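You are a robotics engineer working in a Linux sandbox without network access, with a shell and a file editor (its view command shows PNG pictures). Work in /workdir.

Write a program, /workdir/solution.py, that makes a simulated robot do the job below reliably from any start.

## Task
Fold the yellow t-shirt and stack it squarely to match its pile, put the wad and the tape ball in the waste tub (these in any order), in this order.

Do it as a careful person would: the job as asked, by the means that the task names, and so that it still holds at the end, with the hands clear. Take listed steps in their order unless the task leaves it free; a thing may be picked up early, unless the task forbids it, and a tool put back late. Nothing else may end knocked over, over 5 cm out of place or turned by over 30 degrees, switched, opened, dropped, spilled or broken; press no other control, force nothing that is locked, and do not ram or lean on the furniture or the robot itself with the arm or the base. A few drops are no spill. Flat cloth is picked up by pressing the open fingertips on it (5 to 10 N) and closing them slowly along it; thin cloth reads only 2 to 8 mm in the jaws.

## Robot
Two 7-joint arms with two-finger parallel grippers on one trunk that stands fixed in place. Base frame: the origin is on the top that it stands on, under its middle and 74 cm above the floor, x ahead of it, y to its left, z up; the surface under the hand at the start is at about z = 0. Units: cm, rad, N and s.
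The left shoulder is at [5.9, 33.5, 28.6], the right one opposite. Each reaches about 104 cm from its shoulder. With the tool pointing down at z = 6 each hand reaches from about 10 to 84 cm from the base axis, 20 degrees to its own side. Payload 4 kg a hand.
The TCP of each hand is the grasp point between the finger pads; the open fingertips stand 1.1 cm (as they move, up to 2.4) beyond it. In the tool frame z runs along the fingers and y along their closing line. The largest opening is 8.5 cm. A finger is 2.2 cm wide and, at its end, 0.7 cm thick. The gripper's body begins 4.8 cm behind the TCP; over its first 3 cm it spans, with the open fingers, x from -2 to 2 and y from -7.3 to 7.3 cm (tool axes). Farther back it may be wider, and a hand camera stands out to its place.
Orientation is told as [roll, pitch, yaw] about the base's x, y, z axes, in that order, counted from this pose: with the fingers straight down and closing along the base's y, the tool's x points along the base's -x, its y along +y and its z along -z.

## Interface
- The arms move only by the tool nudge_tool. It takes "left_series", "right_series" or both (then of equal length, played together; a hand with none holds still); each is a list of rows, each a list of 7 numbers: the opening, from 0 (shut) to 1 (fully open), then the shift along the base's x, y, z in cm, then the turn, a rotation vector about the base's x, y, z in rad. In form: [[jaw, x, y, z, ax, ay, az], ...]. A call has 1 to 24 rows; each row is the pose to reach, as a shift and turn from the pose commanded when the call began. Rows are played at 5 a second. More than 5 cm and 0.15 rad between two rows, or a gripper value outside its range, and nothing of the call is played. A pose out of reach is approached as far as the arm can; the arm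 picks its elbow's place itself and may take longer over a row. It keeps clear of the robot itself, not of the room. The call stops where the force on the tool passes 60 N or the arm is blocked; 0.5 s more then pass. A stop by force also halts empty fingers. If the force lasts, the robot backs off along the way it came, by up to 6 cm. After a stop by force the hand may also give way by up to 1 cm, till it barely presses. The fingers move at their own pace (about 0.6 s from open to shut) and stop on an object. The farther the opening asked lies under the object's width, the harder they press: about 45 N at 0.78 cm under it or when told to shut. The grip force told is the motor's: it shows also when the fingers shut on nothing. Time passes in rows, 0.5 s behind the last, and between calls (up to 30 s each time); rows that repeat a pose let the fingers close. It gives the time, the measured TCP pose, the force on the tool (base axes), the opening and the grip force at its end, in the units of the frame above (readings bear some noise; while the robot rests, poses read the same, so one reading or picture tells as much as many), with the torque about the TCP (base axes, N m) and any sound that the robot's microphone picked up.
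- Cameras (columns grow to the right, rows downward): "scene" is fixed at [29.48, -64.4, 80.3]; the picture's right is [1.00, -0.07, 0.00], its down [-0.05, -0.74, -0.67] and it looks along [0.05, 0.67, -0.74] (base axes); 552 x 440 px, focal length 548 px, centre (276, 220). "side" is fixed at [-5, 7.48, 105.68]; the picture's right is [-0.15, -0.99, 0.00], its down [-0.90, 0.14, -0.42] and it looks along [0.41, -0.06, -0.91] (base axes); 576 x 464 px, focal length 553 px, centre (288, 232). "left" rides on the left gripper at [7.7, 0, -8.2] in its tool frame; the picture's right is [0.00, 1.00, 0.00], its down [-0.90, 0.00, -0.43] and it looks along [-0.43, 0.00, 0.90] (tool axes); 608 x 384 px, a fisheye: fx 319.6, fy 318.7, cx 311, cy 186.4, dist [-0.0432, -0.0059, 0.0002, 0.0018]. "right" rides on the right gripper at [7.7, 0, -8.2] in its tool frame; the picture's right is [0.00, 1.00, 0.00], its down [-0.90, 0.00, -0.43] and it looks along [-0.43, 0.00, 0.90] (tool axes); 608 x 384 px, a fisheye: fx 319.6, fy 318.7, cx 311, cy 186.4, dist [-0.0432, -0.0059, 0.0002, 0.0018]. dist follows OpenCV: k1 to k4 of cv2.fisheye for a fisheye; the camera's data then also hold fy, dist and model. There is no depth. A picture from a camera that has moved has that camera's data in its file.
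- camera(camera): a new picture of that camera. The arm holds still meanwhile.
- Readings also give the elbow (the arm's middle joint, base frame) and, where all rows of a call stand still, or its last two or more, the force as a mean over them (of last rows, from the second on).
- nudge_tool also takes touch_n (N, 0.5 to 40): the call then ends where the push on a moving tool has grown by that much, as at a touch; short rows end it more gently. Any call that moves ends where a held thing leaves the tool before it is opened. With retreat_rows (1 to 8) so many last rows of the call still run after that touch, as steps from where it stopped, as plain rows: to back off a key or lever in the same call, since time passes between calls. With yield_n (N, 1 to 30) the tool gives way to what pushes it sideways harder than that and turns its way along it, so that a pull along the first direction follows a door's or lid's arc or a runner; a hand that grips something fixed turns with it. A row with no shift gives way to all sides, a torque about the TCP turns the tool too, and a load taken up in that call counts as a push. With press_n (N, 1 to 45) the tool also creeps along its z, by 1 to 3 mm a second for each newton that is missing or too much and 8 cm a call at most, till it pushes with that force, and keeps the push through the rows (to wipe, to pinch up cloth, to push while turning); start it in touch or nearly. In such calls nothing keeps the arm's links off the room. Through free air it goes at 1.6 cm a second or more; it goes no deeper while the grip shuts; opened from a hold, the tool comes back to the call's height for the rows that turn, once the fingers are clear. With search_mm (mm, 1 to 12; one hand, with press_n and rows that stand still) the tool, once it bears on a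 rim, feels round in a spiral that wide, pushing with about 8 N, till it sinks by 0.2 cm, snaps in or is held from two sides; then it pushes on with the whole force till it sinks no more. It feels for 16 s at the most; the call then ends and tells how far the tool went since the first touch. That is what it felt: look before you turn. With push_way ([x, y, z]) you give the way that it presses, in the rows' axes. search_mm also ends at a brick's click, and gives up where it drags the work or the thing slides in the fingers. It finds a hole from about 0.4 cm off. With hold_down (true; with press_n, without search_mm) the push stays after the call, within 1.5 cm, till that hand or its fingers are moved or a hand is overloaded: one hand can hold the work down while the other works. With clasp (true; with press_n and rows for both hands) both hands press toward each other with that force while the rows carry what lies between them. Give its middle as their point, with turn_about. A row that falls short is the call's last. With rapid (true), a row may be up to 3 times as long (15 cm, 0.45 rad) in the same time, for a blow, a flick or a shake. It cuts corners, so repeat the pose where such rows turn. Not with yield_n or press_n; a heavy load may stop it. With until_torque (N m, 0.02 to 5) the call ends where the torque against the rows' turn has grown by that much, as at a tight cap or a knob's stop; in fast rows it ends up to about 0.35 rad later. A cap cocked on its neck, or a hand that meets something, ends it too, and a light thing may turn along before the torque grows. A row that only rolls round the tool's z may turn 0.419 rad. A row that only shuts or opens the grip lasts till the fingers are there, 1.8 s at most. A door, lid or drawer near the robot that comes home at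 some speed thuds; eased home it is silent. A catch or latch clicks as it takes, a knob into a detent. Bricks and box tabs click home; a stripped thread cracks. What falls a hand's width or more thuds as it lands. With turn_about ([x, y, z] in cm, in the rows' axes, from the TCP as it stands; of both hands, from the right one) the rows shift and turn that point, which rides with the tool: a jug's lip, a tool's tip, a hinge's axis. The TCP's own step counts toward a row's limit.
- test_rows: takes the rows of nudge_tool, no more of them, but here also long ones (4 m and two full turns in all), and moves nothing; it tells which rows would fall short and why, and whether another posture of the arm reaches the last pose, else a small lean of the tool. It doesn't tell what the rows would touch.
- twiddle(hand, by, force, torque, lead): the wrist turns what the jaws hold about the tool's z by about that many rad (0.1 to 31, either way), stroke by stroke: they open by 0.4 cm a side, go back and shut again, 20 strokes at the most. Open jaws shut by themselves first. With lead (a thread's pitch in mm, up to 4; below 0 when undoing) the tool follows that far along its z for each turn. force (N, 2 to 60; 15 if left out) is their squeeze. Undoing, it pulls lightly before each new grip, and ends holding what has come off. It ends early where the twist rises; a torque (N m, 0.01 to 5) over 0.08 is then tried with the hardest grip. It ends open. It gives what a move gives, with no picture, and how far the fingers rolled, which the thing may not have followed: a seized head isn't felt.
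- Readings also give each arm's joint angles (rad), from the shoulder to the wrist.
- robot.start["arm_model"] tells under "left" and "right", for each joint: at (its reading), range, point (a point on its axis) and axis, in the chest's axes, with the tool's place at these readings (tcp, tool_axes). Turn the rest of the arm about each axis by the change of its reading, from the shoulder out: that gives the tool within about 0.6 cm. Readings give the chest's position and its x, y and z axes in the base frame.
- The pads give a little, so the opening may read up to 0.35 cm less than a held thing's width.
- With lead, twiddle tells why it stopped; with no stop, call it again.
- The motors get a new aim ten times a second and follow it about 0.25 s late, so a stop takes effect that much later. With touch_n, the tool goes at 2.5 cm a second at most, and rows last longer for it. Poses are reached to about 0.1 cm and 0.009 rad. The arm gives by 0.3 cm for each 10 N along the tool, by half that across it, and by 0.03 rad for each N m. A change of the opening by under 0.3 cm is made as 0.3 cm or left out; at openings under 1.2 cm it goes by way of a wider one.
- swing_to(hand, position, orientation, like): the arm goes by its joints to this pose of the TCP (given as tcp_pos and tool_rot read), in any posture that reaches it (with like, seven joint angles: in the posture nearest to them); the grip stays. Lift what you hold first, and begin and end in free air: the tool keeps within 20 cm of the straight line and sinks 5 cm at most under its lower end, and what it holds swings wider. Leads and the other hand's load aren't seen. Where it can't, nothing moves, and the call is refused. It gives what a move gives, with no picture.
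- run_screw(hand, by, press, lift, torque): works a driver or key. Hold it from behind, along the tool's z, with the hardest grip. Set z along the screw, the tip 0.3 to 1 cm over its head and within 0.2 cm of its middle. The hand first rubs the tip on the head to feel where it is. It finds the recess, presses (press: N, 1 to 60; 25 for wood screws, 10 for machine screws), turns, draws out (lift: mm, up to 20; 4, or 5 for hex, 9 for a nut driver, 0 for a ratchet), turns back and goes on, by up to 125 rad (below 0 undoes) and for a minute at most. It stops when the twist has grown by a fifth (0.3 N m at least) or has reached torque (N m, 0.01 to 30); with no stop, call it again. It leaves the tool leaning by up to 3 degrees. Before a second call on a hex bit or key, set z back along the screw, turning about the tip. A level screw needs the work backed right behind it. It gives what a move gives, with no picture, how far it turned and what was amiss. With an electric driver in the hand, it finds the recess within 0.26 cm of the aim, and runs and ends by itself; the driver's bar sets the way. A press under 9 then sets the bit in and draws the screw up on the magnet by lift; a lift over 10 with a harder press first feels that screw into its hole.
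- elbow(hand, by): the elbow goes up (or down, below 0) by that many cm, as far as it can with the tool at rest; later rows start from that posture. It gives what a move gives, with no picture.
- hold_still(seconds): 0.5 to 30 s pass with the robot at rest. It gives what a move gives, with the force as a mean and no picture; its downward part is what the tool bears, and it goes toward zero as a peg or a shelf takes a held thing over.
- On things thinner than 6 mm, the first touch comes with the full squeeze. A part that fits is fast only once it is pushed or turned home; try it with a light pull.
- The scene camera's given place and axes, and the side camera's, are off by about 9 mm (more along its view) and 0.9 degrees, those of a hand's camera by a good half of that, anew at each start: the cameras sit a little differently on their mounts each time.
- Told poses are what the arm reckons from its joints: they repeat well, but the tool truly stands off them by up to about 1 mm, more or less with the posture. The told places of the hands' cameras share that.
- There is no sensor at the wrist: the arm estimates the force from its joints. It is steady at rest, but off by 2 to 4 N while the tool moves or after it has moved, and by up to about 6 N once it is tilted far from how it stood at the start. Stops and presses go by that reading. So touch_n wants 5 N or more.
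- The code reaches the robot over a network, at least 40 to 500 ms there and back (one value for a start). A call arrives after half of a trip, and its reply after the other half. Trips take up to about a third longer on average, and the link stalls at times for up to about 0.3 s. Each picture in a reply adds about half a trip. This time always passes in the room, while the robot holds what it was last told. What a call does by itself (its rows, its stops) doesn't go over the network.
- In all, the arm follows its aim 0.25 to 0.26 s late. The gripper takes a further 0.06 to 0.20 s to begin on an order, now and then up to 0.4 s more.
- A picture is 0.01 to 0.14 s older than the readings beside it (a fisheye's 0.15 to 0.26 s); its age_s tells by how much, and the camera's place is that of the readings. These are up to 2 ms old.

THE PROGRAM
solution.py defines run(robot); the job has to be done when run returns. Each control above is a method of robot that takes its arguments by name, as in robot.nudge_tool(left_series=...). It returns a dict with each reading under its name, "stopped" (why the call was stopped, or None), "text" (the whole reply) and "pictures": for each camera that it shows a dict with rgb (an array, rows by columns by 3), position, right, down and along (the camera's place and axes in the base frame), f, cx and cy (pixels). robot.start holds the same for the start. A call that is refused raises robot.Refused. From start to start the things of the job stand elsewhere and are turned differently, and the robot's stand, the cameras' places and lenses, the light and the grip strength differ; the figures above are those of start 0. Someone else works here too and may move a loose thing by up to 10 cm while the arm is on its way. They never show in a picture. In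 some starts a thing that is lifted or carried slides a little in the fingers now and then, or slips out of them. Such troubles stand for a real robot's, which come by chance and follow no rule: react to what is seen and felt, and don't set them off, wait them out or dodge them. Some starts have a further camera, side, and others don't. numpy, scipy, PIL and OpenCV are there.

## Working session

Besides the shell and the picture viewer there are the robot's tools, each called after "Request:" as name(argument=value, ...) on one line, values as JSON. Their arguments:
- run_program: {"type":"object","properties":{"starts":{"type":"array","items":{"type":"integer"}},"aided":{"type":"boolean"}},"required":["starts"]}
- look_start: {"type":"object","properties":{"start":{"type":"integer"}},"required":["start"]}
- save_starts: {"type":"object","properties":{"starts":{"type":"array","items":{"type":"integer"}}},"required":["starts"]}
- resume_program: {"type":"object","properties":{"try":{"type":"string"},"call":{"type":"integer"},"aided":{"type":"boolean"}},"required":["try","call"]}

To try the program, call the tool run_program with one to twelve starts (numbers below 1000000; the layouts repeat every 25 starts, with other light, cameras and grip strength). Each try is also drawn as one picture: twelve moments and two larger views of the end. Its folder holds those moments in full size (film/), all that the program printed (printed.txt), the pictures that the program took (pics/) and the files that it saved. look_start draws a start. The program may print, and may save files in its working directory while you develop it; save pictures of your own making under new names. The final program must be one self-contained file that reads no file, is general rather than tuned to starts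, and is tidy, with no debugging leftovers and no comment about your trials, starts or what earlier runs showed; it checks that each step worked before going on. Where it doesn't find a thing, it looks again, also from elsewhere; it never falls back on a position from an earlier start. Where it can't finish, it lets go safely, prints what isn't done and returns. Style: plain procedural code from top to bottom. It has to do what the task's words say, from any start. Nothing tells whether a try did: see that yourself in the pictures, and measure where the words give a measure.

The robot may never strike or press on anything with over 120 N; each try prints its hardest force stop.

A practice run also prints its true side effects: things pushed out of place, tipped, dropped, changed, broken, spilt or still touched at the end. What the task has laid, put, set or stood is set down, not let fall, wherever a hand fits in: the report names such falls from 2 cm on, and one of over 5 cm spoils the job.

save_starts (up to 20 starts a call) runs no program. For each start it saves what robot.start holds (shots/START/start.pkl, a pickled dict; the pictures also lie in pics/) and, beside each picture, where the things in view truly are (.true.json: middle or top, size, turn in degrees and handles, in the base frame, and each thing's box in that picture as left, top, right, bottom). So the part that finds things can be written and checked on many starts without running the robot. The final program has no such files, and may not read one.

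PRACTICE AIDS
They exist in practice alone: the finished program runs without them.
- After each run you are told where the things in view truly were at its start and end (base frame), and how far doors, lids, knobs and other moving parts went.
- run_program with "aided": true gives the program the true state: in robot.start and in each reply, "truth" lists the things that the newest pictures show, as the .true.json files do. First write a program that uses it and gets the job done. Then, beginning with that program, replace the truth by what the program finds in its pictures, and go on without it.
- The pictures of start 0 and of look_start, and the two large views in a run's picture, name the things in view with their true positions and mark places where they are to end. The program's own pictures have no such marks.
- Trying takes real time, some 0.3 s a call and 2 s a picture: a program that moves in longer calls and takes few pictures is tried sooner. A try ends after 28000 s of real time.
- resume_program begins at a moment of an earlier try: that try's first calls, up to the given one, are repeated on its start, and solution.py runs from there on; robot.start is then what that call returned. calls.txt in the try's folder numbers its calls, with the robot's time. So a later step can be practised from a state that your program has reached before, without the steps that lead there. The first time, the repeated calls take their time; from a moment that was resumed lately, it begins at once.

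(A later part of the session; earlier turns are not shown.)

```bash
cd /workdir && cat p4.py
```

```text
# ---------------------------------------------------------------------------- handling cloth

def holding(hands, least=0.08):
    return all(read(hand, "width") > least for hand in hands)


def hover(grips, jaw):
    """Bring the open hands over their grips; gives these raised by what a leaning fingertip needs."""
    travel({hand: pose(q[:2], 14, q[3], q[4:6], jaw) for hand, q in grips.items()})
    return {hand: grips[hand] + pose(0, abs(tool_axes(q)[2, 0]), 0, 0, 0)
            for hand, q in ease(grips)[0].items()}


def let_go(hands, away=0):
    """Open the fingers a little and draw them off the cloth."""
    now = state["wanted"]
    move({hand: [pose(jaw=3), pose(now[hand][:2] + away, now[hand][2] + 2), pose(z=now[hand][2] + 10)]
          for hand in hands})


def pinch(ways):
    """Pinch up flat cloth at the start of each way; tells whether every hand has some."""
    grips = hover({hand: way[0] for hand, way in ways.items()}, 3)
    move({hand: [q + pose(0, z, 0, 0, 3) for z in (3, 0.6)] for hand, q in grips.items()})
    play([{hand: np.r_[state["pose"][hand][:6], jaw] for hand in grips} for jaw in (3, 3, 3, 3, 1.5, 0)],
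         press_n=7, push_way=[0, 0, -1])
    state["wanted"].update(grips)
    if holding(grips):
        return True
    let_go(grips)
    return False


def scoop(edges, out, depth, thickness, tilt):
    """One finger holds a folded edge down while the other sweeps under all of its layers."""
    sweep = []
    for jaw in [*np.arange(depth + 1.2, 1.3, -0.5), 0, 0, 0]:
        half = max(jaw, 1) / 2
        drawn_back = 5.7 - np.sqrt(5.7 ** 2 - (half - 0.6) ** 2)
        z = max((half + 0.7) * np.sin(tilt) + 0.05, thickness - half * np.sin(tilt)) - drawn_back
        sweep.append(pose((half * np.cos(tilt) - depth) * out, z, 0, -tilt * out, jaw))
    sweep = [sweep[0] + pose(0, z, 0, 0, 0) for z in (5, 1)] + sweep
    move({hand: q + sweep for hand, q in hover(edges, depth + 1.2).items()})
    if holding(edges, 0.7 * thickness):
        return True
    let_go(edges, 2 * out)
    return False


def carry(ways, away=0):
    """Take held cloth to the end of the ways and let go; tells whether it was held all the way."""
    held = move({hand: way[1:] for hand, way in ways.items()}, step=3)
    if not held:
        move({hand: way[-1:] for hand, way in ways.items()}, step=3)
    held = held and holding(ways)
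    let_go(ways, away)
    return held


# ---------------------------------------------------------------------------- spreading

def mirrored(points):
    return np.vstack([points, np.array(points)[::-1] * [1, -1]])


def best_place(footprint, stations, before, after):
    """A frame with room for the footprint, easy to work in and to come to from the poses before it."""
    crowded = np.float32(np.clip(2 - state["room"], 0, 4) ** 2 + 0.005 * np.maximum(6 - state["room"], 0))
    crowded, origins = crowded[::PER_CM, ::PER_CM], GRID[::PER_CM, ::PER_CM].reshape(-1, 1, 2)
    choices = []
    for turned in np.radians(np.arange(-180, 180, 6))[:, None] * UP:
        shape = cv2.fillPoly(np.zeros((121, 121)), [np.int32(60.5 + on_bench(turned, footprint))], 1)
        cost = 16 * shape.sum() + cv2.filter2D(crowded - 16, -1, shape, borderType=cv2.BORDER_CONSTANT)
        cost = 0.3 * cost.ravel() + wrap(turned[2]) ** 2
        # A rough measure of the reach picks one origin for each heading.
        rough = cost.copy()
        for hand, way in joined([abreast(turned, *station) for station in stations]).items():
            own, other = (norm(origins + way[:, :2] - shoulder(h)[:2]) for h in (hand, OTHER[hand]))
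            mast = norm(origins + way[:, :2])
            rough += 0.02 * (np.maximum([28 - own, own - 68, 22 - other, 18 - mast], 0) ** 2).sum((0, 2))
        best = rough.argmin()
        choices.append((rough[best], cost[best], turned + np.r_[origins[best, 0], 0]))
    choices = sorted(choices, key=lambda choice: choice[0])[:14]
    totals = [cost + effort(joined([before] + [abreast(frame, *station) for station in stations[:2]]))
              + effort(joined([abreast(frame, *station) for station in stations[2:]] + after, 2 * np.pi))
              for _, cost, frame in choices]
    state["dbg"] = [(round(c[0], 1), round(c[1], 1), round(t, 1), c[2][:2], round(np.degrees(c[2][2]))) for c, t in zip(choices, totals)]
    return choices[np.argmin(totals)][2]


def find_hem(outline):
    """The shirt's frame as told by two square corners with the straight hem between them, or None."""
    hems = []
    for right, left in itertools.permutations(square_corners(outline, 7), 2):
        span = left[1] - right[1]
        frame = np.r_[(left[1] + right[1]) / 2, heading(span) - QUARTER]
        askew = norm(right[2][0] - span / norm(span)) + norm(left[2][1] + span / norm(span))
        if abs(norm(span) - SHIRT_WIDTH + 1) < 3 and askew < 0.7:
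            frame[:2] = on_bench(frame, [-SHIRT_LENGTH, 0])
            hems.append((right[0] + left[0] + askew, frame, norm(span)))
    return min([(2, None, None)] + hems, key=lambda hem: hem[0])[1:]


def shirt_axis(hem, outline):
    """The frame that runs from the middle of the collar to the middle of the hem."""
    points = in_frame(hem, outline)
    top = points[points[:, 0] < points[:, 0].min() + 3]
    collar = on_bench(hem, [top[:, 0].min(), (top[:, 1].min() + top[:, 1].max()) / 2])
    end = on_bench(hem, [SHIRT_LENGTH, 0])
    return np.r_[end - SHIRT_LENGTH * unit(heading(end - collar)), heading(end - collar)]


def half_width(frame, outline, side, top, bottom):
    """How far the cloth reaches to one side between two levels."""
    level, across = in_frame(frame, outline).T
    return (side * across[(level > top) & (level < bottom)]).max(initial=0)


def lies_flat(hem, outline):
    frame = shirt_axis(hem, outline)
    widths = np.array([[half_width(frame, outline, side, level - 1, level + 1) for side in (1, -1)]
                       for level in (SLEEVE_LEVEL, 24, 30, 36, 41)]) - SHIRT_WIDTH / 2
    return (abs(in_frame(frame, outline)[:, 0].min()) < 1.8 and abs(wrap(frame[2] - hem[2])) < 0.08
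            and widths[0].min() > 0 and abs(widths[1:]).max() < 1.5)


def shake_out(outline):
    """Lift a crumpled shirt by two corners far apart and draw it out so that its hem shows."""
    corners = square_corners(outline, 3)
    pairs = [(one[0] + two[0] - 0.02 * min(norm(one[1] - two[1]), 25), one, two)
             for one, two in itertools.combinations(corners, 2) if norm(one[1] - two[1]) > 16]
    require(pairs, "the shirt shows no corners")
    right, left = sorted((place + 1.3 * legs.sum(0) for _, place, legs in min(pairs, key=lambda p: p[0])[1:]),
                         key=lambda point: point[1])
    now = np.r_[(left + right) / 2, heading(left - right) - QUARTER]
    stations = [(33, CUFF_SPAN, 40), (40, CUFF_SPAN, 36), (40, CUFF_SPAN, 29), (24, CUFF_SPAN - 2, 15),
                (15, 34, 4), (13, 32, 1.5)]
    footprint = mirrored([[11, 19], [20, 19], [42, 17]])
    lift = [abreast(now, 0, norm(left - right) + more, z) for more, z in ((0, 0), (6, 20))]
    frame = best_place(footprint, stations[2::3] + [(35, 28, 0)], lift[0], [])
    ways = joined(lift + [abreast(frame, *station) for station in stations])
    if pinch(ways):
        carry(ways)
        state["shirt"] = on_bench(frame, footprint)


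def lay_by_hem(hem, width):
    """Lift the shirt by the corners of its hem and lay it down, collar first."""
    footprint = mirrored([[0, 6], [4, 13], [13, 20], [19, 16], [SHIRT_LENGTH + 3, 16]])
    grip = abreast(hem, SHIRT_LENGTH - 1, width - 3, 0)
    frame = best_place(footprint, [(1, 28, 44), (42, 28, 1), (42.5, 13, 0, 0.15), (7, 13, 3.5, 0.15)],
                       grip, [abreast(state["pile"][0], 0, 14, 5.5, 0.15)])
    stations = [(1, 28, 46), (1, 28, 42), (37, 28, 5), (42, 28, 1)]
    halfway = np.r_[(on_bench(hem, [24, 0]) + frame[:2]) / 2, hem[2] + wrap(frame[2] - hem[2]) / 2]
    ways = joined([grip, abreast(hem, 28, 28, 24), abreast(halfway, 0, 28, 46)]
                  + [abreast(frame, *station) for station in stations])
    if pinch(ways):
        carry(ways)
        state["shirt"] = on_bench(frame, footprint)


def spread_shirt():
    """Get the shirt to lie flat with its back up; gives its frame."""
    for _ in range(8):
        colour, outline = see_shirt()
        hem, width = find_hem(outline)
        if hem is None:
            shake_out(outline)
        elif lies_flat(hem, outline) and not blue_patches(colour, outline):
            return shirt_axis(hem, outline)
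        else:
            lay_by_hem(hem, width)
    return require(False, "the shirt does not come to lie flat")


# ---------------------------------------------------------------------------- folding

def folding_ways(frame, side, line, points):
    """The easiest ways for the hands to turn these points of one side over a line along the shirt."""
    choices = []
    for hands in itertools.permutations(HANDS, len(points)):
        stations = [{hand: pose(on_bench(frame, [level, side * (line + (out - line) * np.cos(angle))]),
                                0.8 * (out - line) * np.sin(angle) + np.sqrt(angle / np.pi), frame[2], 0, 0)
                     for hand, (level, out) in zip(hands, points)} for angle in np.linspace(0, np.pi, 7)]
        choices.append((effort(joined(stations[::6])), joined(stations)))
    return min(choices, key=lambda choice: choice[0])[1]


def fold_sides(frame):
    """Fold both sides in to the pile's width; tells whether a straight strip is left."""
    half = state["pile"][1].min() / 2
    for side in (1, -1):
        for _ in range(3):
            sleeve = half_width(frame, state["shirt"], side, SLEEVE_LEVEL - 1, SLEEVE_LEVEL)
            hem = half_width(frame, state["shirt"], side, SHIRT_LENGTH - 3, SHIRT_LENGTH - 1)
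            ways = folding_ways(frame, side, half + 0.6,
                                [(SLEEVE_LEVEL, min(sleeve - 1.5, 17)), (SHIRT_LENGTH - 2, hem - 1.15)])
            if pinch(ways):
                carry(ways)
                break
            see_shirt()
        if half_width(frame, see_shirt()[1], side, 0, SHIRT_LENGTH) > half + 1.5:
            return False
    return True


def fold_hem_up(frame):
    """Fold the strip over to the pile's length; gives the packet's frame, or None if it is not neat."""
    size = np.sort(state["pile"][1])[::-1]
    for _ in range(3):
        strip, (length, width) = rectangle(state["shirt"], frame[2])
        start, end = length / 2 - 0.9, 2 * size[0] + 4.8 - 1.5 * length
        arc = [(0, 0), (0.13, 7), (0.31, 13), (0.52, 17), (0.72, 13.5), (0.9, 8), (1, 3.5)]
        ways = joined([abreast(strip, start + share * (end - start), width - 5.6, z, 0.2)
                       for share, z in arc], 2 * np.pi)
        if pinch(ways):
            carry(ways)
            state["shirt"] = box(np.r_[on_bench(strip, [(size[0] - length) / 2, 0]), strip[2]], size)
            break
        see_shirt()
    outline = see_shirt(0.8)[1]
    packet, folded = rectangle(outline, frame[2])
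    return packet if abs(folded - size).max() < 2.2 and area(outline) > 0.85 * folded.prod() else None


# ---------------------------------------------------------------------------- stacking

def turn_onto_pile(packet):
    """Lift the packet by its fold and lay it face up, a little too far up the pile."""
    pile, size = see_pile()
    for _ in range(3):
        packet, (length, width) = rectangle(see_shirt(0.8)[1], packet[2])
        spacing = width - 4.6
        descent = [(0, 29), (0, 22), (-3.5, 20), (-9.5, 16), (-15.5, 11), (-20, 5.5)]
        lifted = np.r_[on_bench(packet, [length / 2 - 16, 0]), packet[2]]
        choices = []
        for overhang in (5, 7, 9):
            over = np.r_[on_bench(pile, [size[0] / 2 + overhang, 0]), packet[2] + wrap(pile[2] - packet[2])]
            stations = [(lifted, 16, 0), (lifted, 10, 12), (lifted, 2, 21)]
            stations += [(frame, 0, 29) for frame in np.linspace(lifted, over, 5)[:-1]]
            stations += [(over, along, z) for along, z in descent]
            ways = joined([abreast(frame, along, spacing, z, 0.15) for frame, along, z in stations], 2 * np.pi)
            choices.append((effort({h: way[-1:] for h, way in ways.items()}) + 0.3 * overhang, ways))
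        ways = min(choices, key=lambda choice: choice[0])[1]
        if scoop({hand: way[0] for hand, way in ways.items()}, unit(packet[2]), 3.2, 0.8, 0.35):
            return length if carry(ways, -2 * unit(pile[2])) else None
    return None


def draw_square(length):
    """Draw the packet by its fold till it covers the pile; tells whether it does."""
    pile, size = state["pile"]
    for _ in range(5):
        colour, outline = see_cloth(box(pile, size + 6), PILE_HEIGHT + 0.8)
        patches = blue_patches(colour, outline)
        if not patches:
            return False
        patch = rectangle(max(patches, key=lambda p: in_frame(pile, centre(p))[0]), pile[2])[0]
        collar, fold = on_bench(patch, [[PATCH_LEVEL, 0], [PATCH_LEVEL - length, 0]])
        goals = on_bench(pile, [[length / 2, 0], [-length / 2, 0]])
        if norm(goals - [collar, fold]).max() < 1.2:
            return (abs(in_frame(pile, outline)) - size / 2).max() < 1.5
        out = -unit(patch[2])
        choices = []
        for hand in HANDS:
            rest = {OTHER[hand]: out_of_the_way(OTHER[hand], fold)}
            stations = [(fold, 0.2), (fold - 1.5 * out, 1.6), (goals[1] - 1.8 * out, 1.6), (goals[1] - 1.8 * out, 1.1)]
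            ways = joined([{hand: pose(xy, PILE_HEIGHT + z, patch[2] + QUARTER, -0.25 * out * (z > 1), 0)}
                           for xy, z in stations])
            choices.append((effort(ways, rest), ways, rest))
        _, ways, rest = min(choices, key=lambda choice: choice[0])
        travel(rest)
        if scoop({hand: way[0] for hand, way in ways.items()}, out, 2.8, 0.4, 0.25):
            carry(ways, 2 * out)
    return False


def fold_and_stack():
    for _ in range(4):
        frame = spread_shirt()
        packet = fold_hem_up(frame) if fold_sides(frame) else None
        length = None if packet is None else turn_onto_pile(packet)
        if length is not None and draw_square(length):
            return
    require(False, "the shirt does not come out neat")


# ---------------------------------------------------------------------------- litter

def lies_in_tub(name):
    tub, view = see_tub()
    colour = flatten(view, 2)[0]
    shows = is_grey(colour) & (colour.mean(2) > 0.55) if name == "wad" else is_brown(colour)
    return bool(outlines(shows & filled(box(tub, TUB_SIZE - 1.5)), 5))


def pick_up(name):
    """Grip the thing with the left hand and lift it; tells whether it is held."""
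    place = see_litter(name)
    forward = state["walls"][1, :2]
    yaw = easy_yaw("left", place, heading(-forward))
    for _ in range(3):
        # The lean keeps the hand's camera off the things along the back of the bench.
        travel({"left": pose(place - 5 * forward, 14, yaw, 0.3 * forward, 8.5),
                "right": out_of_the_way("right", place)})
        before = place
        place = fit_litter(name, [take_view("left")], state["bench"] & (norm(GRID - before) < 14))
        if place is None:
            return False
        state[name] = place
        if norm(place - before) < 2:
            break
    if move({"left": [pose(place - 1.2 * forward, 5.5)]}) and move({"left": [pose(place + 0.3 * forward, 0.7)]}, touch_n=8):
        move({"left": [pose(jaw=0)] * 3})
    move({"left": [pose(z=14)]}, step=3)
    return holding(["left"], 1.5)


def put_in_tub(name):
    """Set the thing down on the tub's floor, in its own half."""
    for _ in range(6):
        if pick_up(name):
            tub = see_tub(jaw=0)[0]
            place = on_bench(tub, [3.2 if name == "wad" else -3.2, 0])
            travel({"left": pose(place, 14, easy_yaw("left", place, tub[2] + np.pi), 0, 0)})
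            if holding(["left"], 1.5) and move({"left": [pose(z=7.5)]}):
                move({"left": [pose(z=1.2)]}, touch_n=8)
                move({"left": [pose(jaw=2 * LITTER_RADIUS + 0.9)] * 3 + [pose(z=14)]}, step=2)
            if lies_in_tub(name):
                return
    require(False, f"the {name} does not get into the tub")


# ---------------------------------------------------------------------------- the job

def begin(robot):
    state.update(robot=robot, reading=robot.start, chest=np.array(robot.start["chest position"]),
                 mount={}, shoulder={}, pose={}, wanted={})
    for hand in HANDS:
        state["mount"][hand] = np.zeros(6)
        state["shoulder"][hand] = state["chest"] + robot.start["arm_model"][hand]["point"][0] * (1 - UP)
        joints = read(hand, "joint angles")
        roll = joints[6] + joints[4] * np.cos(joints[5])
        yaw = easy_yaw(hand, read(hand, "tcp_pos")[:2]) - SIDE[hand] * roll
        state["pose"][hand] = state["wanted"][hand] = measured_pose(hand, pose(yaw=yaw, jaw=8.5))
    # Till the bench has been seen, the arms go little farther to the sides than they stand.
    state["walls"] = np.array([[0, side, max(46, side * read(hand, "tcp_pos")[1] + 12,
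                                             side * read(hand, "elbow")[1] + 7)] for hand, side in SIDE.items()])


def run(robot):
    begin(robot)
    survey()
    fold_and_stack()
    for name in LITTER:
        put_in_tub(name)
```

```bash
cd /workdir && cat p2.py p3.py
```

```text
# ---------------------------------------------------------------------------- seeing

def past_fingers(right, down, jaw):
    """Whether pixels, counted from a hand picture's centre, see past the gripper."""
    between = (abs(right) < 84 - 0.1 * down) & (jaw > 8)
    fingers = (down > 42 - 1.5 * (8.5 - jaw)) & (abs(right) < 115 + 0.9 * down) & ~between
    return (np.hypot(right, down) < 295) & (abs(down) < 180) & ~fingers


def make_view(hand, picture):
    """A picture with the bench's colour taken as white, and a mask of where the robot is not."""
    rgb = np.float32(picture["rgb"])
    view = {"hand": hand, "place": np.array(picture["position"], float), "lens": picture,
            "axes": np.array([picture["right"], picture["down"], picture["along"]], float)}
    rows, columns = np.indices(rgb.shape[:2])
    right, down = columns - picture["cx"], rows - picture["cy"]
    angle = np.hypot(right, down) / picture["f"] + 1e-6
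    rays = np.dstack([right, down, angle * picture["f"] / np.tan(angle + 0.05 * angle ** 3)])
    rays = rays / norm(rays)[..., None] @ view["axes"]
    clear = angle < 0.96
    for arm in HANDS:
        for ball in arm_balls(arm, state["pose"][arm], read(arm, "elbow"))[12 * (arm == hand):]:
            toward = ball[:3] - view["place"]
            clear &= rays @ toward < np.sqrt(max(toward @ toward - (ball[3] + 1) ** 2, 0))
    pale = rgb[clear & (rgb.min(2) > 0.7 * rgb.max(2))]
    white = np.median(pale[pale.sum(1) >= np.median(pale.sum(1))], 0)
    colour = rgb / white
    gripper = ~past_fingers(right, down, state["pose"][hand][6])
    gripper &= (colour.max(2) < 0.55) & (np.ptp(colour, 2) < 0.1)
    return {**view, "colour": colour, "clear": np.uint8(clear & ~grow(gripper, 0.5))}


def take_view(hand):
    return make_view(hand, state["robot"].camera(camera=hand)["pictures"][hand])


def camera_pose(view, errors=None):
    """The camera's place and axes, with the error of its mount taken out."""
    error = (errors or state["mount"])[view["hand"]]
    return view["place"] + error[:3] @ view["axes"], rotation(error[3:]).T @ view["axes"]


def project(view, points):
    place, axes = camera_pose(view)
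    lens, local = view["lens"], (points - place) @ axes.T
    off_axis = np.maximum(norm(local[..., :2]), 1e-9)
    angle = np.arctan2(off_axis, local[..., 2])
    scale = angle * np.polyval([*lens["dist"][::-1], 1], angle ** 2) / off_axis
    pixels = local[..., :2] * scale[..., None] * [lens["f"], lens["fy"]] + [lens["cx"], lens["cy"]]
    return np.float32(pixels - 0.5)


def flatten(view, z):
    """The view on the bench's grid at height z, and where it shows that grid."""
    pixels = project(view, at_height(GRID, z))
    return (cv2.remap(view["colour"], pixels, None, cv2.INTER_LINEAR, borderMode=cv2.BORDER_REPLICATE),
            cv2.remap(view["clear"], pixels, None, cv2.INTER_NEAREST) > 0)


def calibrate(views):
    """The errors of the cameras' mounts that make the rays to common features meet."""
    sift = cv2.SIFT_create(1500, contrastThreshold=0.012, enable_precise_upscale=True)
    features = []
    for view in views:
        colour, seen = flatten(view, 4)
        grey = np.uint8(np.clip(180 * colour.mean(2), 0, 255))
        keys, marks = sift.detectAndCompute(grey, np.uint8(shrink(seen, 1.6)))
        if len(keys) > 1:
            points = at_height(CORNER + np.array([key.pt for key in keys]) / PER_CM, 4)
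            place, axes = camera_pose(view)
            rays = (points - place) @ axes.T
            features.append((view, points, rays / norm(rays)[:, None], marks))
    pairs = []
    for one, two in itertools.combinations(features, 2):
        matches = [(best.queryIdx, best.trainIdx)
                   for best, second in cv2.BFMatcher().knnMatch(one[3], two[3], k=2)
                   if best.distance < 0.7 * second.distance
                   and norm(one[1][best.queryIdx] - two[1][best.trainIdx]) < 5]
        if matches and norm(one[0]["place"] - two[0]["place"]) > 4:
            first, second = np.transpose(matches)
            pairs.append((one[0], one[2][first], two[0], two[2][second]))

    def errors(x):
        return dict(zip(HANDS, x.reshape(2, 6) * [0.3, 0.3, 0.4, 0.006, 0.006, 0.006]))

    def residuals(x, tolerance):
        misses = [x]
        for view_a, rays_a, view_b, rays_b in pairs:
            (from_a, axes_a), (from_b, axes_b) = (camera_pose(v, errors(x)) for v in (view_a, view_b))
            a, b = rays_a @ axes_a, rays_b @ axes_b
            across_a, across_b = np.cross(from_b - from_a, a), np.cross(from_b - from_a, b)
            miss = (across_a * b).sum(1) / np.hypot(norm(across_a), norm(across_b)) / tolerance
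            misses.append(np.sign(miss) * np.sqrt(2 * np.log1p(miss ** 2)))
        return np.concatenate(misses)

    x = np.zeros(12)
    for tolerance in (0.01, 0.003, 0.0015):
        x = least_squares(residuals, x, args=(tolerance,)).x
    state["mount"] = errors(x)


def disc(radius):
    return cv2.getStructuringElement(cv2.MORPH_ELLIPSE, (2 * round(radius * PER_CM) + 1,) * 2)


def grow(mask, radius):
    return cv2.dilate(np.uint8(mask), disc(radius)) > 0


def shrink(mask, radius):
    return cv2.erode(np.uint8(mask), disc(radius)) > 0


def filled(outline):
    cells = np.int32(np.round((outline - CORNER) * PER_CM))
    return cv2.fillPoly(np.zeros(GRID.shape[:2], np.uint8), [cells], 1) > 0


def sample(layer, points):
    cells = np.moveaxis((points - CORNER)[..., ::-1] * PER_CM, -1, 0)
    return ndimage.map_coordinates(np.float32(layer), cells, order=1, mode="nearest")


def area(outline):
    return cv2.contourArea(np.float32(outline))


def centre(outline):
    moments = cv2.moments(np.float32(outline))
    return np.array([moments["m10"], moments["m01"]]) / moments["m00"]


def outlines(mask, least):
    """Anticlockwise outlines of the mask's parts that are over `least` cm2, largest first."""
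    found = cv2.findContours(np.uint8(mask), cv2.RETR_EXTERNAL, cv2.CHAIN_APPROX_NONE)[0]
    found = [CORNER + cells[::-1, 0] / PER_CM for cells in found]
    return sorted((outline for outline in found if area(outline) > least), key=area, reverse=True)


def is_yellow(colour):
    red, green, blue = np.moveaxis(colour, -1, 0)
    return grow(shrink((blue < 0.6 * green) & (green > 0.68 * red) & (green < red), 0.2), 0.2)


def is_brown(colour):
    red, green, blue = np.moveaxis(colour, -1, 0)
    return (blue < 0.55 * red) & (green < 0.7 * red) & (red > 0.2)


def is_grey(colour):
    return colour.min(-1) > 0.8 * colour.max(-1)


def is_bench(colour):
    return is_grey(colour) & (colour.mean(-1) > 0.5)


def blue_patches(colour, outline):
    """Outlines of the blue part of the print, which is on the front of a shirt."""
    return outlines(filled(outline) & (colour[..., 2] > 1.25 * colour[..., 0]), 12)


def square_corners(outline, leg):
    """The outline's right-angled corners with straight legs: (flaw, place, way along each leg)."""
    closed = np.vstack([outline, outline[:1]])
    along = np.r_[0, np.cumsum(norm(np.diff(closed, axis=0)))]
    points = np.column_stack([np.interp(np.arange(0, along[-1], 0.1), along, c) for c in closed.T])
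    points = ndimage.gaussian_filter1d(points, 1.5, axis=0, mode="wrap")
    ahead, behind = (np.roll(points, shift, 0) - points for shift in (-20, 20))
    angle = (heading(behind.T) - heading(ahead.T)) % (2 * np.pi)
    sharpest = angle == ndimage.minimum_filter1d(angle, 30, mode="wrap")
    corners = []
    for i in np.flatnonzero(sharpest & (angle < 2.4)):
        legs = [points.take(i + sign * np.arange(3 + leg, 10 * leg, dtype=int), 0, mode="wrap")
                for sign in (1, -1)]
        fits = [np.linalg.svd(part - part.mean(0), full_matrices=False) for part in legs]
        ways = np.array([fit.Vh[0] * np.sign(fit.Vh[0] @ (part[-1] - part[0]))
                         for fit, part in zip(fits, legs)])
        if abs(ways[0] @ ways[1]) < 0.6:
            back = np.linalg.solve(ways.T * [1, -1], legs[0].mean(0) - legs[1].mean(0))[0]
            place = legs[0].mean(0) - back * ways[0]
            crooked = sum(fit.S[1] / fit.S[0] for fit in fits)
            blunt = norm(points - place).min() / leg
            corners.append((abs(ways[0] @ ways[1]) + 2 * crooked + blunt, place, ways))
    return corners


def blur(layer, width):
    return cv2.GaussianBlur(np.float32(layer), (0, 0), width * PER_CM)


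def merged(views, heights, measure):
    """Per cell, the views' median of a measure's least value over the heights; nan where unseen."""
    layers = []
    for view in views:
        flats = [flatten(view, z) for z in heights]
        layers.append(np.min([np.where(seen, measure(colour), np.nan) for colour, seen in flats], 0))
    return np.ma.median(np.ma.masked_invalid(layers), 0).filled(np.nan)


# ---------------------------------------------------------------------------- looking

def out_of_the_way(hand, place):
    """A resting pose in which the arm leaves a place free."""
    choices = []
    for outward in np.radians(np.arange(-40, 71, 10)):
        q = resting_pose(hand, SIDE[hand] * outward)
        balls = arm_balls(hand, q)[:15]
        needed = np.linspace(place, shoulder(OTHER[hand])[:2], 6)
        distance = min(norm(balls[:, :2] - place).min(), cdist(balls[:, :2], needed).min() + 12, 38)
        choices.append((5 * max(beyond_walls(balls).max() + 2, 0) - distance + 2 * abs(outward), q))
    return min(choices, key=lambda choice: choice[0])[1]


def hidden_share(q, points):
    """The share of the points that the camera of a hand in this pose would not show."""
    x, y, z = ((at_height(points, 1) - q[:3]) @ tool_axes(q) - CAMERA).T
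    down, along = -0.9 * x - 0.43 * z, -0.43 * x + 0.9 * z
    scale = 315 * np.arctan2(np.hypot(y, down), along) / np.hypot(y, down)
    return 1 - past_fingers(y * scale, down * scale, q[6]).mean()


def look_at(points, height, attempt=0, hands=HANDS, jaw=8.5):
    """A view of the points from above; every further attempt looks from somewhere else."""
    middle = (points.min(0) + points.max(0)) / 2
    over, height = middle + 4 * min(attempt, 2) * unit(2.4 * attempt), height + 4 * attempt
    choices = []
    for hand in hands:
        rest = {OTHER[hand]: out_of_the_way(OTHER[hand], middle)}
        for turn, back in itertools.product(np.linspace(-2.4, 2.4, 7), (0, 0.22)):
            yaw = easy_yaw(hand, over) + turn
            q = pose(over + back * height * unit(yaw), height, yaw, -(0.2 + back) * unit(yaw), jaw)
            q[:3] -= tool_axes(q) @ CAMERA
            eased, cost = ease({hand: q}, others=rest)
            slant = norm((q[:3] + tool_axes(eased[hand]) @ CAMERA)[:2] - over) / height
            cost += 20 * hidden_share(eased[hand], points) + 8 * slant ** 2 + 0.2 * abs(turn)
            cost += 0.1 * max(25 - cdist(arm_balls(OTHER[hand], rest[OTHER[hand]])[:15, :2], points).min(), 0)
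            choices.append((cost, hand, {**eased, **rest}))
    _, hand, goals = min(choices, key=lambda choice: choice[0])
    travel(goals)
    return take_view(hand)


def ring(middle, radius):
    return middle + radius * unit(np.linspace(0, 2 * np.pi, 16, endpoint=False)).T


def fit_tub(views):
    """The frame of the dark grey box of the tub's size, or None."""
    dark = merged(views, (0, TUB_HEIGHT), lambda colour: 1 - colour.max(2))
    tinted = merged(views, (3,), lambda colour: blur(np.ptp(colour, 2) / (colour.max(2) + 0.05), 0.5))
    cores = outlines(shrink(grow((dark > 0.38) & (tinted < 0.2), 0.7), 4.5), 5)
    dark = blur(np.nan_to_num(dark, nan=0.5), 0.15)
    inside, outside = (np.concatenate(np.linspace(corners, np.roll(corners, 1, 0), 14)[2:-2])
                       for corners in (box(np.zeros(3), TUB_SIZE + more) for more in (-1, 1)))
    fits = []
    for core in cores:
        frame = np.r_[centre(core), 0]
        for reach, turn in ((4, QUARTER), (1, 0.12)):
            shifts = np.dstack(np.meshgrid(*[np.linspace(-reach, reach, 15)] * 2)).reshape(-1, 1, 2)
            tried = []
            for turned in frame + np.linspace(-turn, turn, 25)[:, None] * UP:
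                steps = (sample(dark, on_bench(turned, inside) + shifts)
                         - sample(dark, on_bench(turned, outside) + shifts))
                contrast = np.minimum(steps, 0.2).mean(1)
                tried.append((contrast.max(), turned + np.r_[shifts[contrast.argmax(), 0], 0]))
            contrast, frame = max(tried, key=lambda fit: fit[0])
        fits.append((contrast, frame))
    return max([(0.09, None)] + fits, key=lambda fit: fit[0])[1]


def fit_litter(name, views, allowed):
    """The place of the white creased wad or of the brown ball within the allowed cells, or None."""
    score = 0
    for view in views:
        colour, seen = flatten(view, 1.8)
        if name == "wad":
            grey = blur(colour.mean(2), 0.15)
            plain = ~grow(shrink(~is_bench(colour), 0.5), 1.7)
            sign = np.minimum(abs(grey - blur(grey, 0.5)) / 0.03, 1) * plain
        else:
            sign = is_brown(colour)
        spot = blur(sign, 1.2) - 1.5 * blur(sign, 4)
        score = score + spot * ((spot > 0.08) & shrink(seen, 2) & allowed)
    if score.max() < 0.15:
        return None
    peak = GRID[np.unravel_index(score.argmax(), score.shape)]
    return GRID[(norm(GRID - peak) < 4) & (score > 0.4 * score.max())].mean(0)



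def inside_walls(margin):
    return (GRID @ state["walls"][:, :2].T < state["walls"][:, 2] - margin).all(2)


def map_room(views, tub, heap):
    """Set the arms' limits, and how far each cell is from the nearest thing beside the shirt."""
    forward, left = frame_axes(tub)
    bare = shrink(grow((merged(views, (0,), is_bench) >= 0.5) | grow(filled(heap), 3), 0.6), 0.6)
    feet = norm(GRID[:, :, None] - [shoulder("left")[:2], shoulder("right")[:2], [0, 0]]).min(2)
    bare = (bare | (feet < 9)) & (feet > 5.5)
    # Each ray runs ahead over the bench till it meets one of the things along the back.
    steps = np.arange(0, 50, 0.5)
    rays = centre(heap) + np.arange(0, 30)[:, None, None] * left + steps[:, None] * forward
    depth = np.median(steps[(sample(bare, rays) < 0.5).argmax(1)])
    state["walls"] = np.array([[*left, tub[:2] @ left + TUB_SIZE[1] / 2 + 2.5],
                               [*forward, centre(heap) @ forward + depth + 11],
                               [*-left, max(49, 36 - centre(heap) @ left)]])
    bare &= inside_walls([0, 10, 0])
    parts = ndimage.label(shrink(grow(bare, 2.8), 4) & inside_walls([2, 12, 2]) & (feet > 12))[0]
    state["bench"] = (parts == np.bincount(parts[parts > 0]).argmax()) & ~filled(box(tub, TUB_SIZE + 2))
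    for name in LITTER:
        state[name] = fit_litter(name, views, state["bench"])
        if state[name] is not None:
            bare &= norm(GRID - state[name]) > LITTER_RADIUS
    inward, outward = (ndimage.distance_transform_edt(mask) for mask in (bare, ~bare))
    state["room"] = (inward - outward) / PER_CM


def take_stock(views):
    """Find the tub, the pile and the crumpled shirt in the views; tells whether all are there."""
    calibrate(views)
    tub = fit_tub(views)
    yellow = outlines(shrink(grow(merged(views, (2,), is_yellow) >= 0.5, 0.8), 0.8), 150)[:2]
    if tub is None or len(yellow) < 2:
        return False
    heap, pile = sorted(yellow, key=lambda outline: area(outline) / rectangle(outline, 0)[1].prod())
    state.update(tub=tub, shirt=heap, pile=rectangle(pile, tub[2]))
    map_room(views, tub, heap)
    return True


def survey():
    """Look over the bench with both hands, from more places if something is missing."""
    views = [make_view(hand, state["robot"].start["pictures"][hand]) for hand in HANDS]
    start = dict(state["pose"])
    middle = (start["left"][1] + start["right"][1]) / 2
    for ahead, aside, turn in ((42, 15, 1.5), (43, 19, 0), (32, 25, -0.5), (52, 15, 0.5), (27, 14, 0)):
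        goals = {}
        for hand, q in start.items():
            xy = np.array([ahead, middle + SIDE[hand] * aside])
            yaw = easy_yaw(hand, xy) + turn * np.sign(q[3] - easy_yaw(hand, q[:2]))
            goals[hand] = pose(xy, 40, yaw, -0.25 * unit(yaw), 8.5)
        travel(goals)
        views += [take_view(hand) for hand in HANDS]
        if len(views) > 4 and take_stock(views):
            return
    require(False, "the shirt, its pile or the tub is not to be seen")


def see_cloth(expected, z, without=None):
    """Colours and outline of the yellow cloth near where it is expected, seen whole from above."""
    for attempt in range(5):
        reach = norm(expected - centre(expected)).max()
        margin = centre(expected) + (1 + 3 / reach) * (expected - centre(expected))
        colour, seen = flatten(look_at(margin, np.clip(30 + reach, 42, 56), attempt), z)
        cloth = shrink(grow(is_yellow(colour), 0.4), 0.4)
        found = outlines(cloth if without is None else cloth & ~grow(filled(without), 1.5), 100)
        if found:
            expected = min(found, key=lambda outline: norm(centre(outline) - centre(margin)))
            if sample(shrink(seen, 0.5), expected).mean() > 0.995 - 0.02 * attempt:
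                return colour, expected
    return require(False, "the cloth is not to be seen")


def see_shirt(z=0.3):
    colour, state["shirt"] = see_cloth(state["shirt"], z, without=box(*state["pile"]))
    return colour, state["shirt"]


def see_pile():
    """The pile's frame, headed for its collar (away from the print), and its size."""
    colour, outline = see_cloth(box(*state["pile"]), PILE_HEIGHT - 1)
    patches = blue_patches(colour, outline)
    require(patches, "the pile's print is not to be seen")
    state["pile"] = rectangle(outline, heading(centre(outline) - centre(patches[0])))
    return state["pile"]


def see_tub(jaw=8.5):
    """The tub's frame and the view that shows it."""
    for attempt in range(4):
        view = look_at(box(state["tub"], TUB_SIZE + 6), 36, attempt, ["left"], jaw)
        tub = fit_tub([view])
        if tub is not None and norm(tub[:2] - state["tub"][:2]) < 15:
            state["tub"] = tub
            return tub, view
    return require(False, "the tub is not to be seen")


def see_litter(name):
    """Look where the thing was last seen, then all over the bench."""
    places = [] if state[name] is None else [state[name]] * 2
    places += list(on_bench(state["tub"], [[12, -12], [12, -38], [-10, -12], [0, -60]]))
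    for attempt, place in enumerate(places):
        view = look_at(ring(place, 12), 38, min(attempt, 1))
        state[name] = fit_litter(name, [view], state["bench"] & (norm(GRID - place) < 25))
        if state[name] is not None:
            return state[name]
    return require(False, f"the {name} is not to be seen")
```

```bash
cd /workdir && cat wrapdev.py mk.py ed.py dv.py sm.sh cm.py fk.sh; ls
```

```text
import sys,os,time,pickle,traceback,builtins
import numpy as np,cv2
np.set_printoptions(suppress=True,precision=1,linewidth=250)
def go(M,robot,body=None,resume=None,limit=3):
    S=M.state;t0=time.time();N={'call':0 if resume is None else resume[1],'pic':0}
    def log(*a):
        with open('log.txt','a') as f: builtins.print(*a,file=f)
    def short(x):
        if isinstance(x,np.ndarray): return np.array2string(x,precision=2) if x.size<9 else f'<{x.shape}>'
        if isinstance(x,(tuple,list)): return '('+', '.join(map(short,x))+')' if len(x)<5 else f'<{len(x)}>'
        if isinstance(x,dict): return '{'+','.join(map(str,x))[:12]+'}'
        if isinstance(x,float): return f'{x:.2f}'
        return str(x)
    class R:
        start=robot.start;Refused=robot.Refused
        def __getattr__(s,name):
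            def f(**k):
                try: r=getattr(robot,name)(**k)
                except robot.Refused as e: log('   ! refused',name,str(e)[:200]);raise
                N['call']+=1
                if r.get('truth'): N['truth']=r['truth']
                if name!='camera':
                    log(f"    #{N['call']} {name[:5]} {len(k.get('left_series') or k.get('right_series') or [])} t={r['time_s']:.0f}",*[f"| {np.array(r[h+'_tcp_pos'])} F{np.array(r[h+'_contact_force']).round()} w{r[h+'_width']} e{np.array(r[h+'_elbow']).round()} j7 {r[h+'_joint angles'][6]:.1f}" for h in M.HANDS if h+'_series' in k or k.get('hand')==h])
                    for l in r['text'].split('\n'):
                        if not(l.startswith(('left_','right_','chest','time_s','hardest','stops so')) or 'joints allow' in l or not l.strip()): log('   !',l[:240])
                    if r['stopped']: log('   ! STOP',r['stopped'])
                return r
            return f
    def traced(name):
        g=getattr(M,name)
        def f(*a,**k):
            if name in SAVE: pickle.dump(({k:v for k,v in S.items() if k!='robot'},a,dict(robot.start,pictures=None) if resume is None else N['start']),open(f"st_{N['call']:03d}_{name}.pk",'wb'));log(f"> {name} at #{N['call']}")
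            r=g(*a,**k)
            log(f"{name}{short(a)[:60]} -> {short(r)} #{N['call']} wall={time.time()-t0:.0f}",*([[float(M.read(h,'width')) for h in a[0]]] if name in('pinch','scoop') else []))
            if name in('carry','pinch','scoop','fold_sides','fold_hem_up','draw_square') and (r is None or r is False or r is np.False_):
                N['fails']=N.get('fails',0)+(1 if name in('pinch','scoop') else 2)
                if N['fails']>=limit: raise KeyError('dev abort')
            return r
        setattr(M,name,f)
    SAVE=('spread_shirt','fold_sides','fold_hem_up','turn_onto_pile','draw_square','put_in_tub')
    for n in SAVE+('take_stock','best_place','find_hem','lies_flat','pinch','scoop','carry','see_pile','see_tub','see_litter','pick_up','lies_in_tub','shake_out','lay_by_hem')+tuple(getattr(M,'_T',())):
        if hasattr(M,n): traced(n)
    tv=M.make_view
    def make_view(hand,p):
        v=tv(hand,p);N['pic']+=1
        pickle.dump({**p,'rgb':cv2.imencode('.png',p['rgb'])[1],'hand':hand,'pose':dict(S['pose']),'mount':S['mount'],'truth':N.pop('truth',None),'read':{k:x for k,x in S['reading'].items() if k not in('pictures','truth','text','arm_model')}},open(f"v{N['call']:03d}{hand[0]}.pk",'wb'))
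        return v
    M.make_view=make_view
    sc=M.see_cloth
    def see_cloth(*a,**k):
        col,out=sc(*a,**k);c=M.centre(out);im=np.uint8(np.clip(col*190,0,255))
        cv2.polylines(im,[np.int32(np.round((M.box(*S['pile'])-M.CORNER)*M.PER_CM))],True,(255,0,0))
        im=cv2.getRectSubPix(im,(360,360),tuple(map(float,((c-M.CORNER)*M.PER_CM).round())))
        cv2.imwrite(f"c{N['call']:03d}.png",im.transpose(1,0,2)[::-1,::-1,::-1])
        f,s=M.rectangle(out,0);log(f"  cloth #{N['call']} rect {f[:2]} {np.degrees(f[2]):.0f} {s} area {M.area(out):.0f}")
        return col,out
    M.see_cloth=see_cloth
    r=R()
    try:
        if resume is None: (body or M.run)(r)
        else:
            import glob
            st,args,N['start']=pickle.load(open(sorted(glob.glob(f'/workdir/runs/{resume[0]}/st_{resume[1]:03d}_*.pk'))[0],'rb'))
            R.start=N['start'];S.update(st,robot=r,reading=robot.start);body(*args)
    except Exception: log(traceback.format_exc());builtins.print(traceback.format_exc()[-60:])
    log('END wall',round(time.time()-t0))
"""mk.py [python expression for go's further arguments]: writes a dev solution.py"""
import sys,time,shutil,os
import dv
os.makedirs('/workdir/ver',exist_ok=True);n='m'+time.strftime('%d%H%M%S');shutil.copy('/workdir/main.py',f'/workdir/ver/{n}.py')
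open('/workdir/solution.py','w').write(f'''import sys
sys.path[:0]=['/workdir','/workdir/ver']
import wrapdev, {n} as M
def run(robot):
    wrapdev.go(M,robot,{sys.argv[1] if len(sys.argv)>1 else ''})
''')
import glob
def rep(a,b,n=1):
    hit=[f for f in sorted(glob.glob('/workdir/p[0-9].py')) if a in open(f).read()]
    assert len(hit)==1 or (n==0 and hit),(a,hit)
    for f in hit:
        s=open(f).read();assert n==0 or s.count(a)==n,(a,s.count(a));open(f,'w').write(s.replace(a,b))
def fn(src):
    """replace whole top-level functions by name"""
    import re
    for part in re.split(r'\n\n\n(?=def )',src.strip('\n')):
        name=re.match(r'def (\w+)',part)[1]
        for f in sorted(glob.glob('/workdir/p[0-9].py')):
            s=open(f).read();m=re.search(r'^def '+name+r'\(.*?(?=\n\n\n|\n*\Z)',s,re.S|re.M)
            if m: open(f,'w').write(s[:m.start()]+part+s[m.end():]);last=(f,part);break
        else:
            s=open(last[0]).read();open(last[0],'w').write(s.replace(last[1],last[1]+'\n\n\n'+part));last=(last[0],part)
def rm(name):
    import re
    for f in sorted(glob.glob('/workdir/p[0-9].py')):
        s=open(f).read();m=re.search(r'\n\n\ndef '+name+r'\(.*?(?=\n\n\n|\n*\Z)',s,re.S)
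        if m: open(f,'w').write(s[:m.start()]+s[m.end():]);return
    assert 0,name
import pickle,glob,numpy as np,cv2,types,sys,time
from mont import mont
np.set_printoptions(suppress=True,precision=2,linewidth=200)
def build():
    src=''.join(open(f'/workdir/p{i}.py').read() for i in range(1,9) if glob.glob(f'/workdir/p{i}.py'))
    open('/workdir/main.py','w').write(src.rstrip()+'\n')
import os
if not os.environ.get("NOBUILD"): build()
import main as M
from main import *
def setup(read):
    state.update(reading=read,shoulder={'left':np.array([6,33,28.58]),'right':np.array([6,-33,28.58])},chest=np.array([0,0,28.58]))
    state.setdefault('mount',{h:np.zeros(6) for h in HANDS});state.setdefault('walls',np.array([[0,1,46.]]))
    state['pose']={h:measured_pose(h,pose(yaw=SIDE[h]*np.pi,jaw=8.5)) for h in HANDS};state['wanted']=dict(state['pose'])
def old_view(f):
    c=pickle.load(open(f,'rb'));setup(c['read']);v=make_view('left' if '_left_' in f else 'right',c);v['truth']=c.get('truth');return v
def show(im,box=None,s=1):
    if im.dtype==bool: im=np.uint8(im)*255
    elif im.dtype!=np.uint8: im=np.uint8(np.clip(im*190,0,255))
    if im.ndim==2: im=np.dstack([im]*3)
    if box is not None:
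        a=np.int32((np.array(box).reshape(2,2).T-CORNER)*PER_CM);a=np.maximum(a,0);im=im[a[0,1]:a[1,1],a[0,0]:a[1,0]]
    im=np.ascontiguousarray(im.transpose(1,0,2)[::-1,::-1,::-1])
    return cv2.resize(im,None,fx=s,fy=s,interpolation=cv2.INTER_AREA if s<1 else cv2.INTER_CUBIC)
def draw(im,P,col=(1.3,0,0),closed=True,t=1):
    P=np.int32(np.round((np.atleast_2d(P)[:,:2]-CORNER)*PER_CM))
    if len(P)==1: cv2.circle(im,tuple(P[0].tolist()),2*t,col,-1)
    else: cv2.polylines(im,[P],closed,col,t)
def save(ims,cols,labels=None): cv2.imwrite('/workdir/v/a.png',mont(ims,cols,1,labels))
for d in runs/$1_start${2:-*}; do echo "== $d"; grep -v '^    #\|^>\|^find_hem\|^shake_out\|^lay_by\|^take_stock\|^  File\|^    \|^Traceb\|^  cloth\|can: row 1$' $d/log.txt | sed 's/^\([a-z_]*\)(.* -> /\1 /; s/ wall=[0-9]*//; s/out of reach, approached as far as the arm can/OOR/; s/  */ /g' | cut -c1-170 | tr '\n' ';'; echo; done
import sys,glob,cv2,numpy as np
from mont import mont
rows=[];sc=float(sys.argv[2]) if len(sys.argv)>2 else .45
for d in sorted(glob.glob(f'runs/{sys.argv[1]}_start*'),key=lambda d:int(d.split('start')[1])):
    if len(sys.argv)>3 and d.split('start')[1] not in sys.argv[3:]: continue
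    fs=sorted(glob.glob(d+'/c[0-9]*.png'));n=int(1900/360/sc)
    if fs: rows.append(mont([cv2.imread(f) for f in fs],n,sc,[d.split('start')[1]+' '+f[-7:-4] for f in fs]))
cv2.imwrite('v/a.png',np.vstack(rows))
export OMP_NUM_THREADS=1 OPENBLAS_NUM_THREADS=1
python -c 'import dv'; export NOBUILD=1; echo "$@" | tr ' ' '\n' | xargs -P2 -I{} sh -c 'python fake.py {} > /tmp/fk{}.txt 2>&1'; for n in "$@"; do grep -v cpu /tmp/fk$n.txt | sed "s/'//g; s/array//g"; done
__pycache__
cal.py
cm.py
dv.py
e1.py
ed.py
exp_fold.py
exp_stack.py
fake.py
fk.sh
ikfit.py
lg.sh
lib.py
main.py
mk.py
mont.py
ov.py
ov2.py
p1.py
p2.py
p3.py
p4.py
pics
runs
shots
sm.sh
solution.py
start0
t1.py
t2.py
t3.py
t4.py
t5.py
t6.py
t7.py
t8.py
t9.py
tr.py
v
ver
wrapdev.py
```

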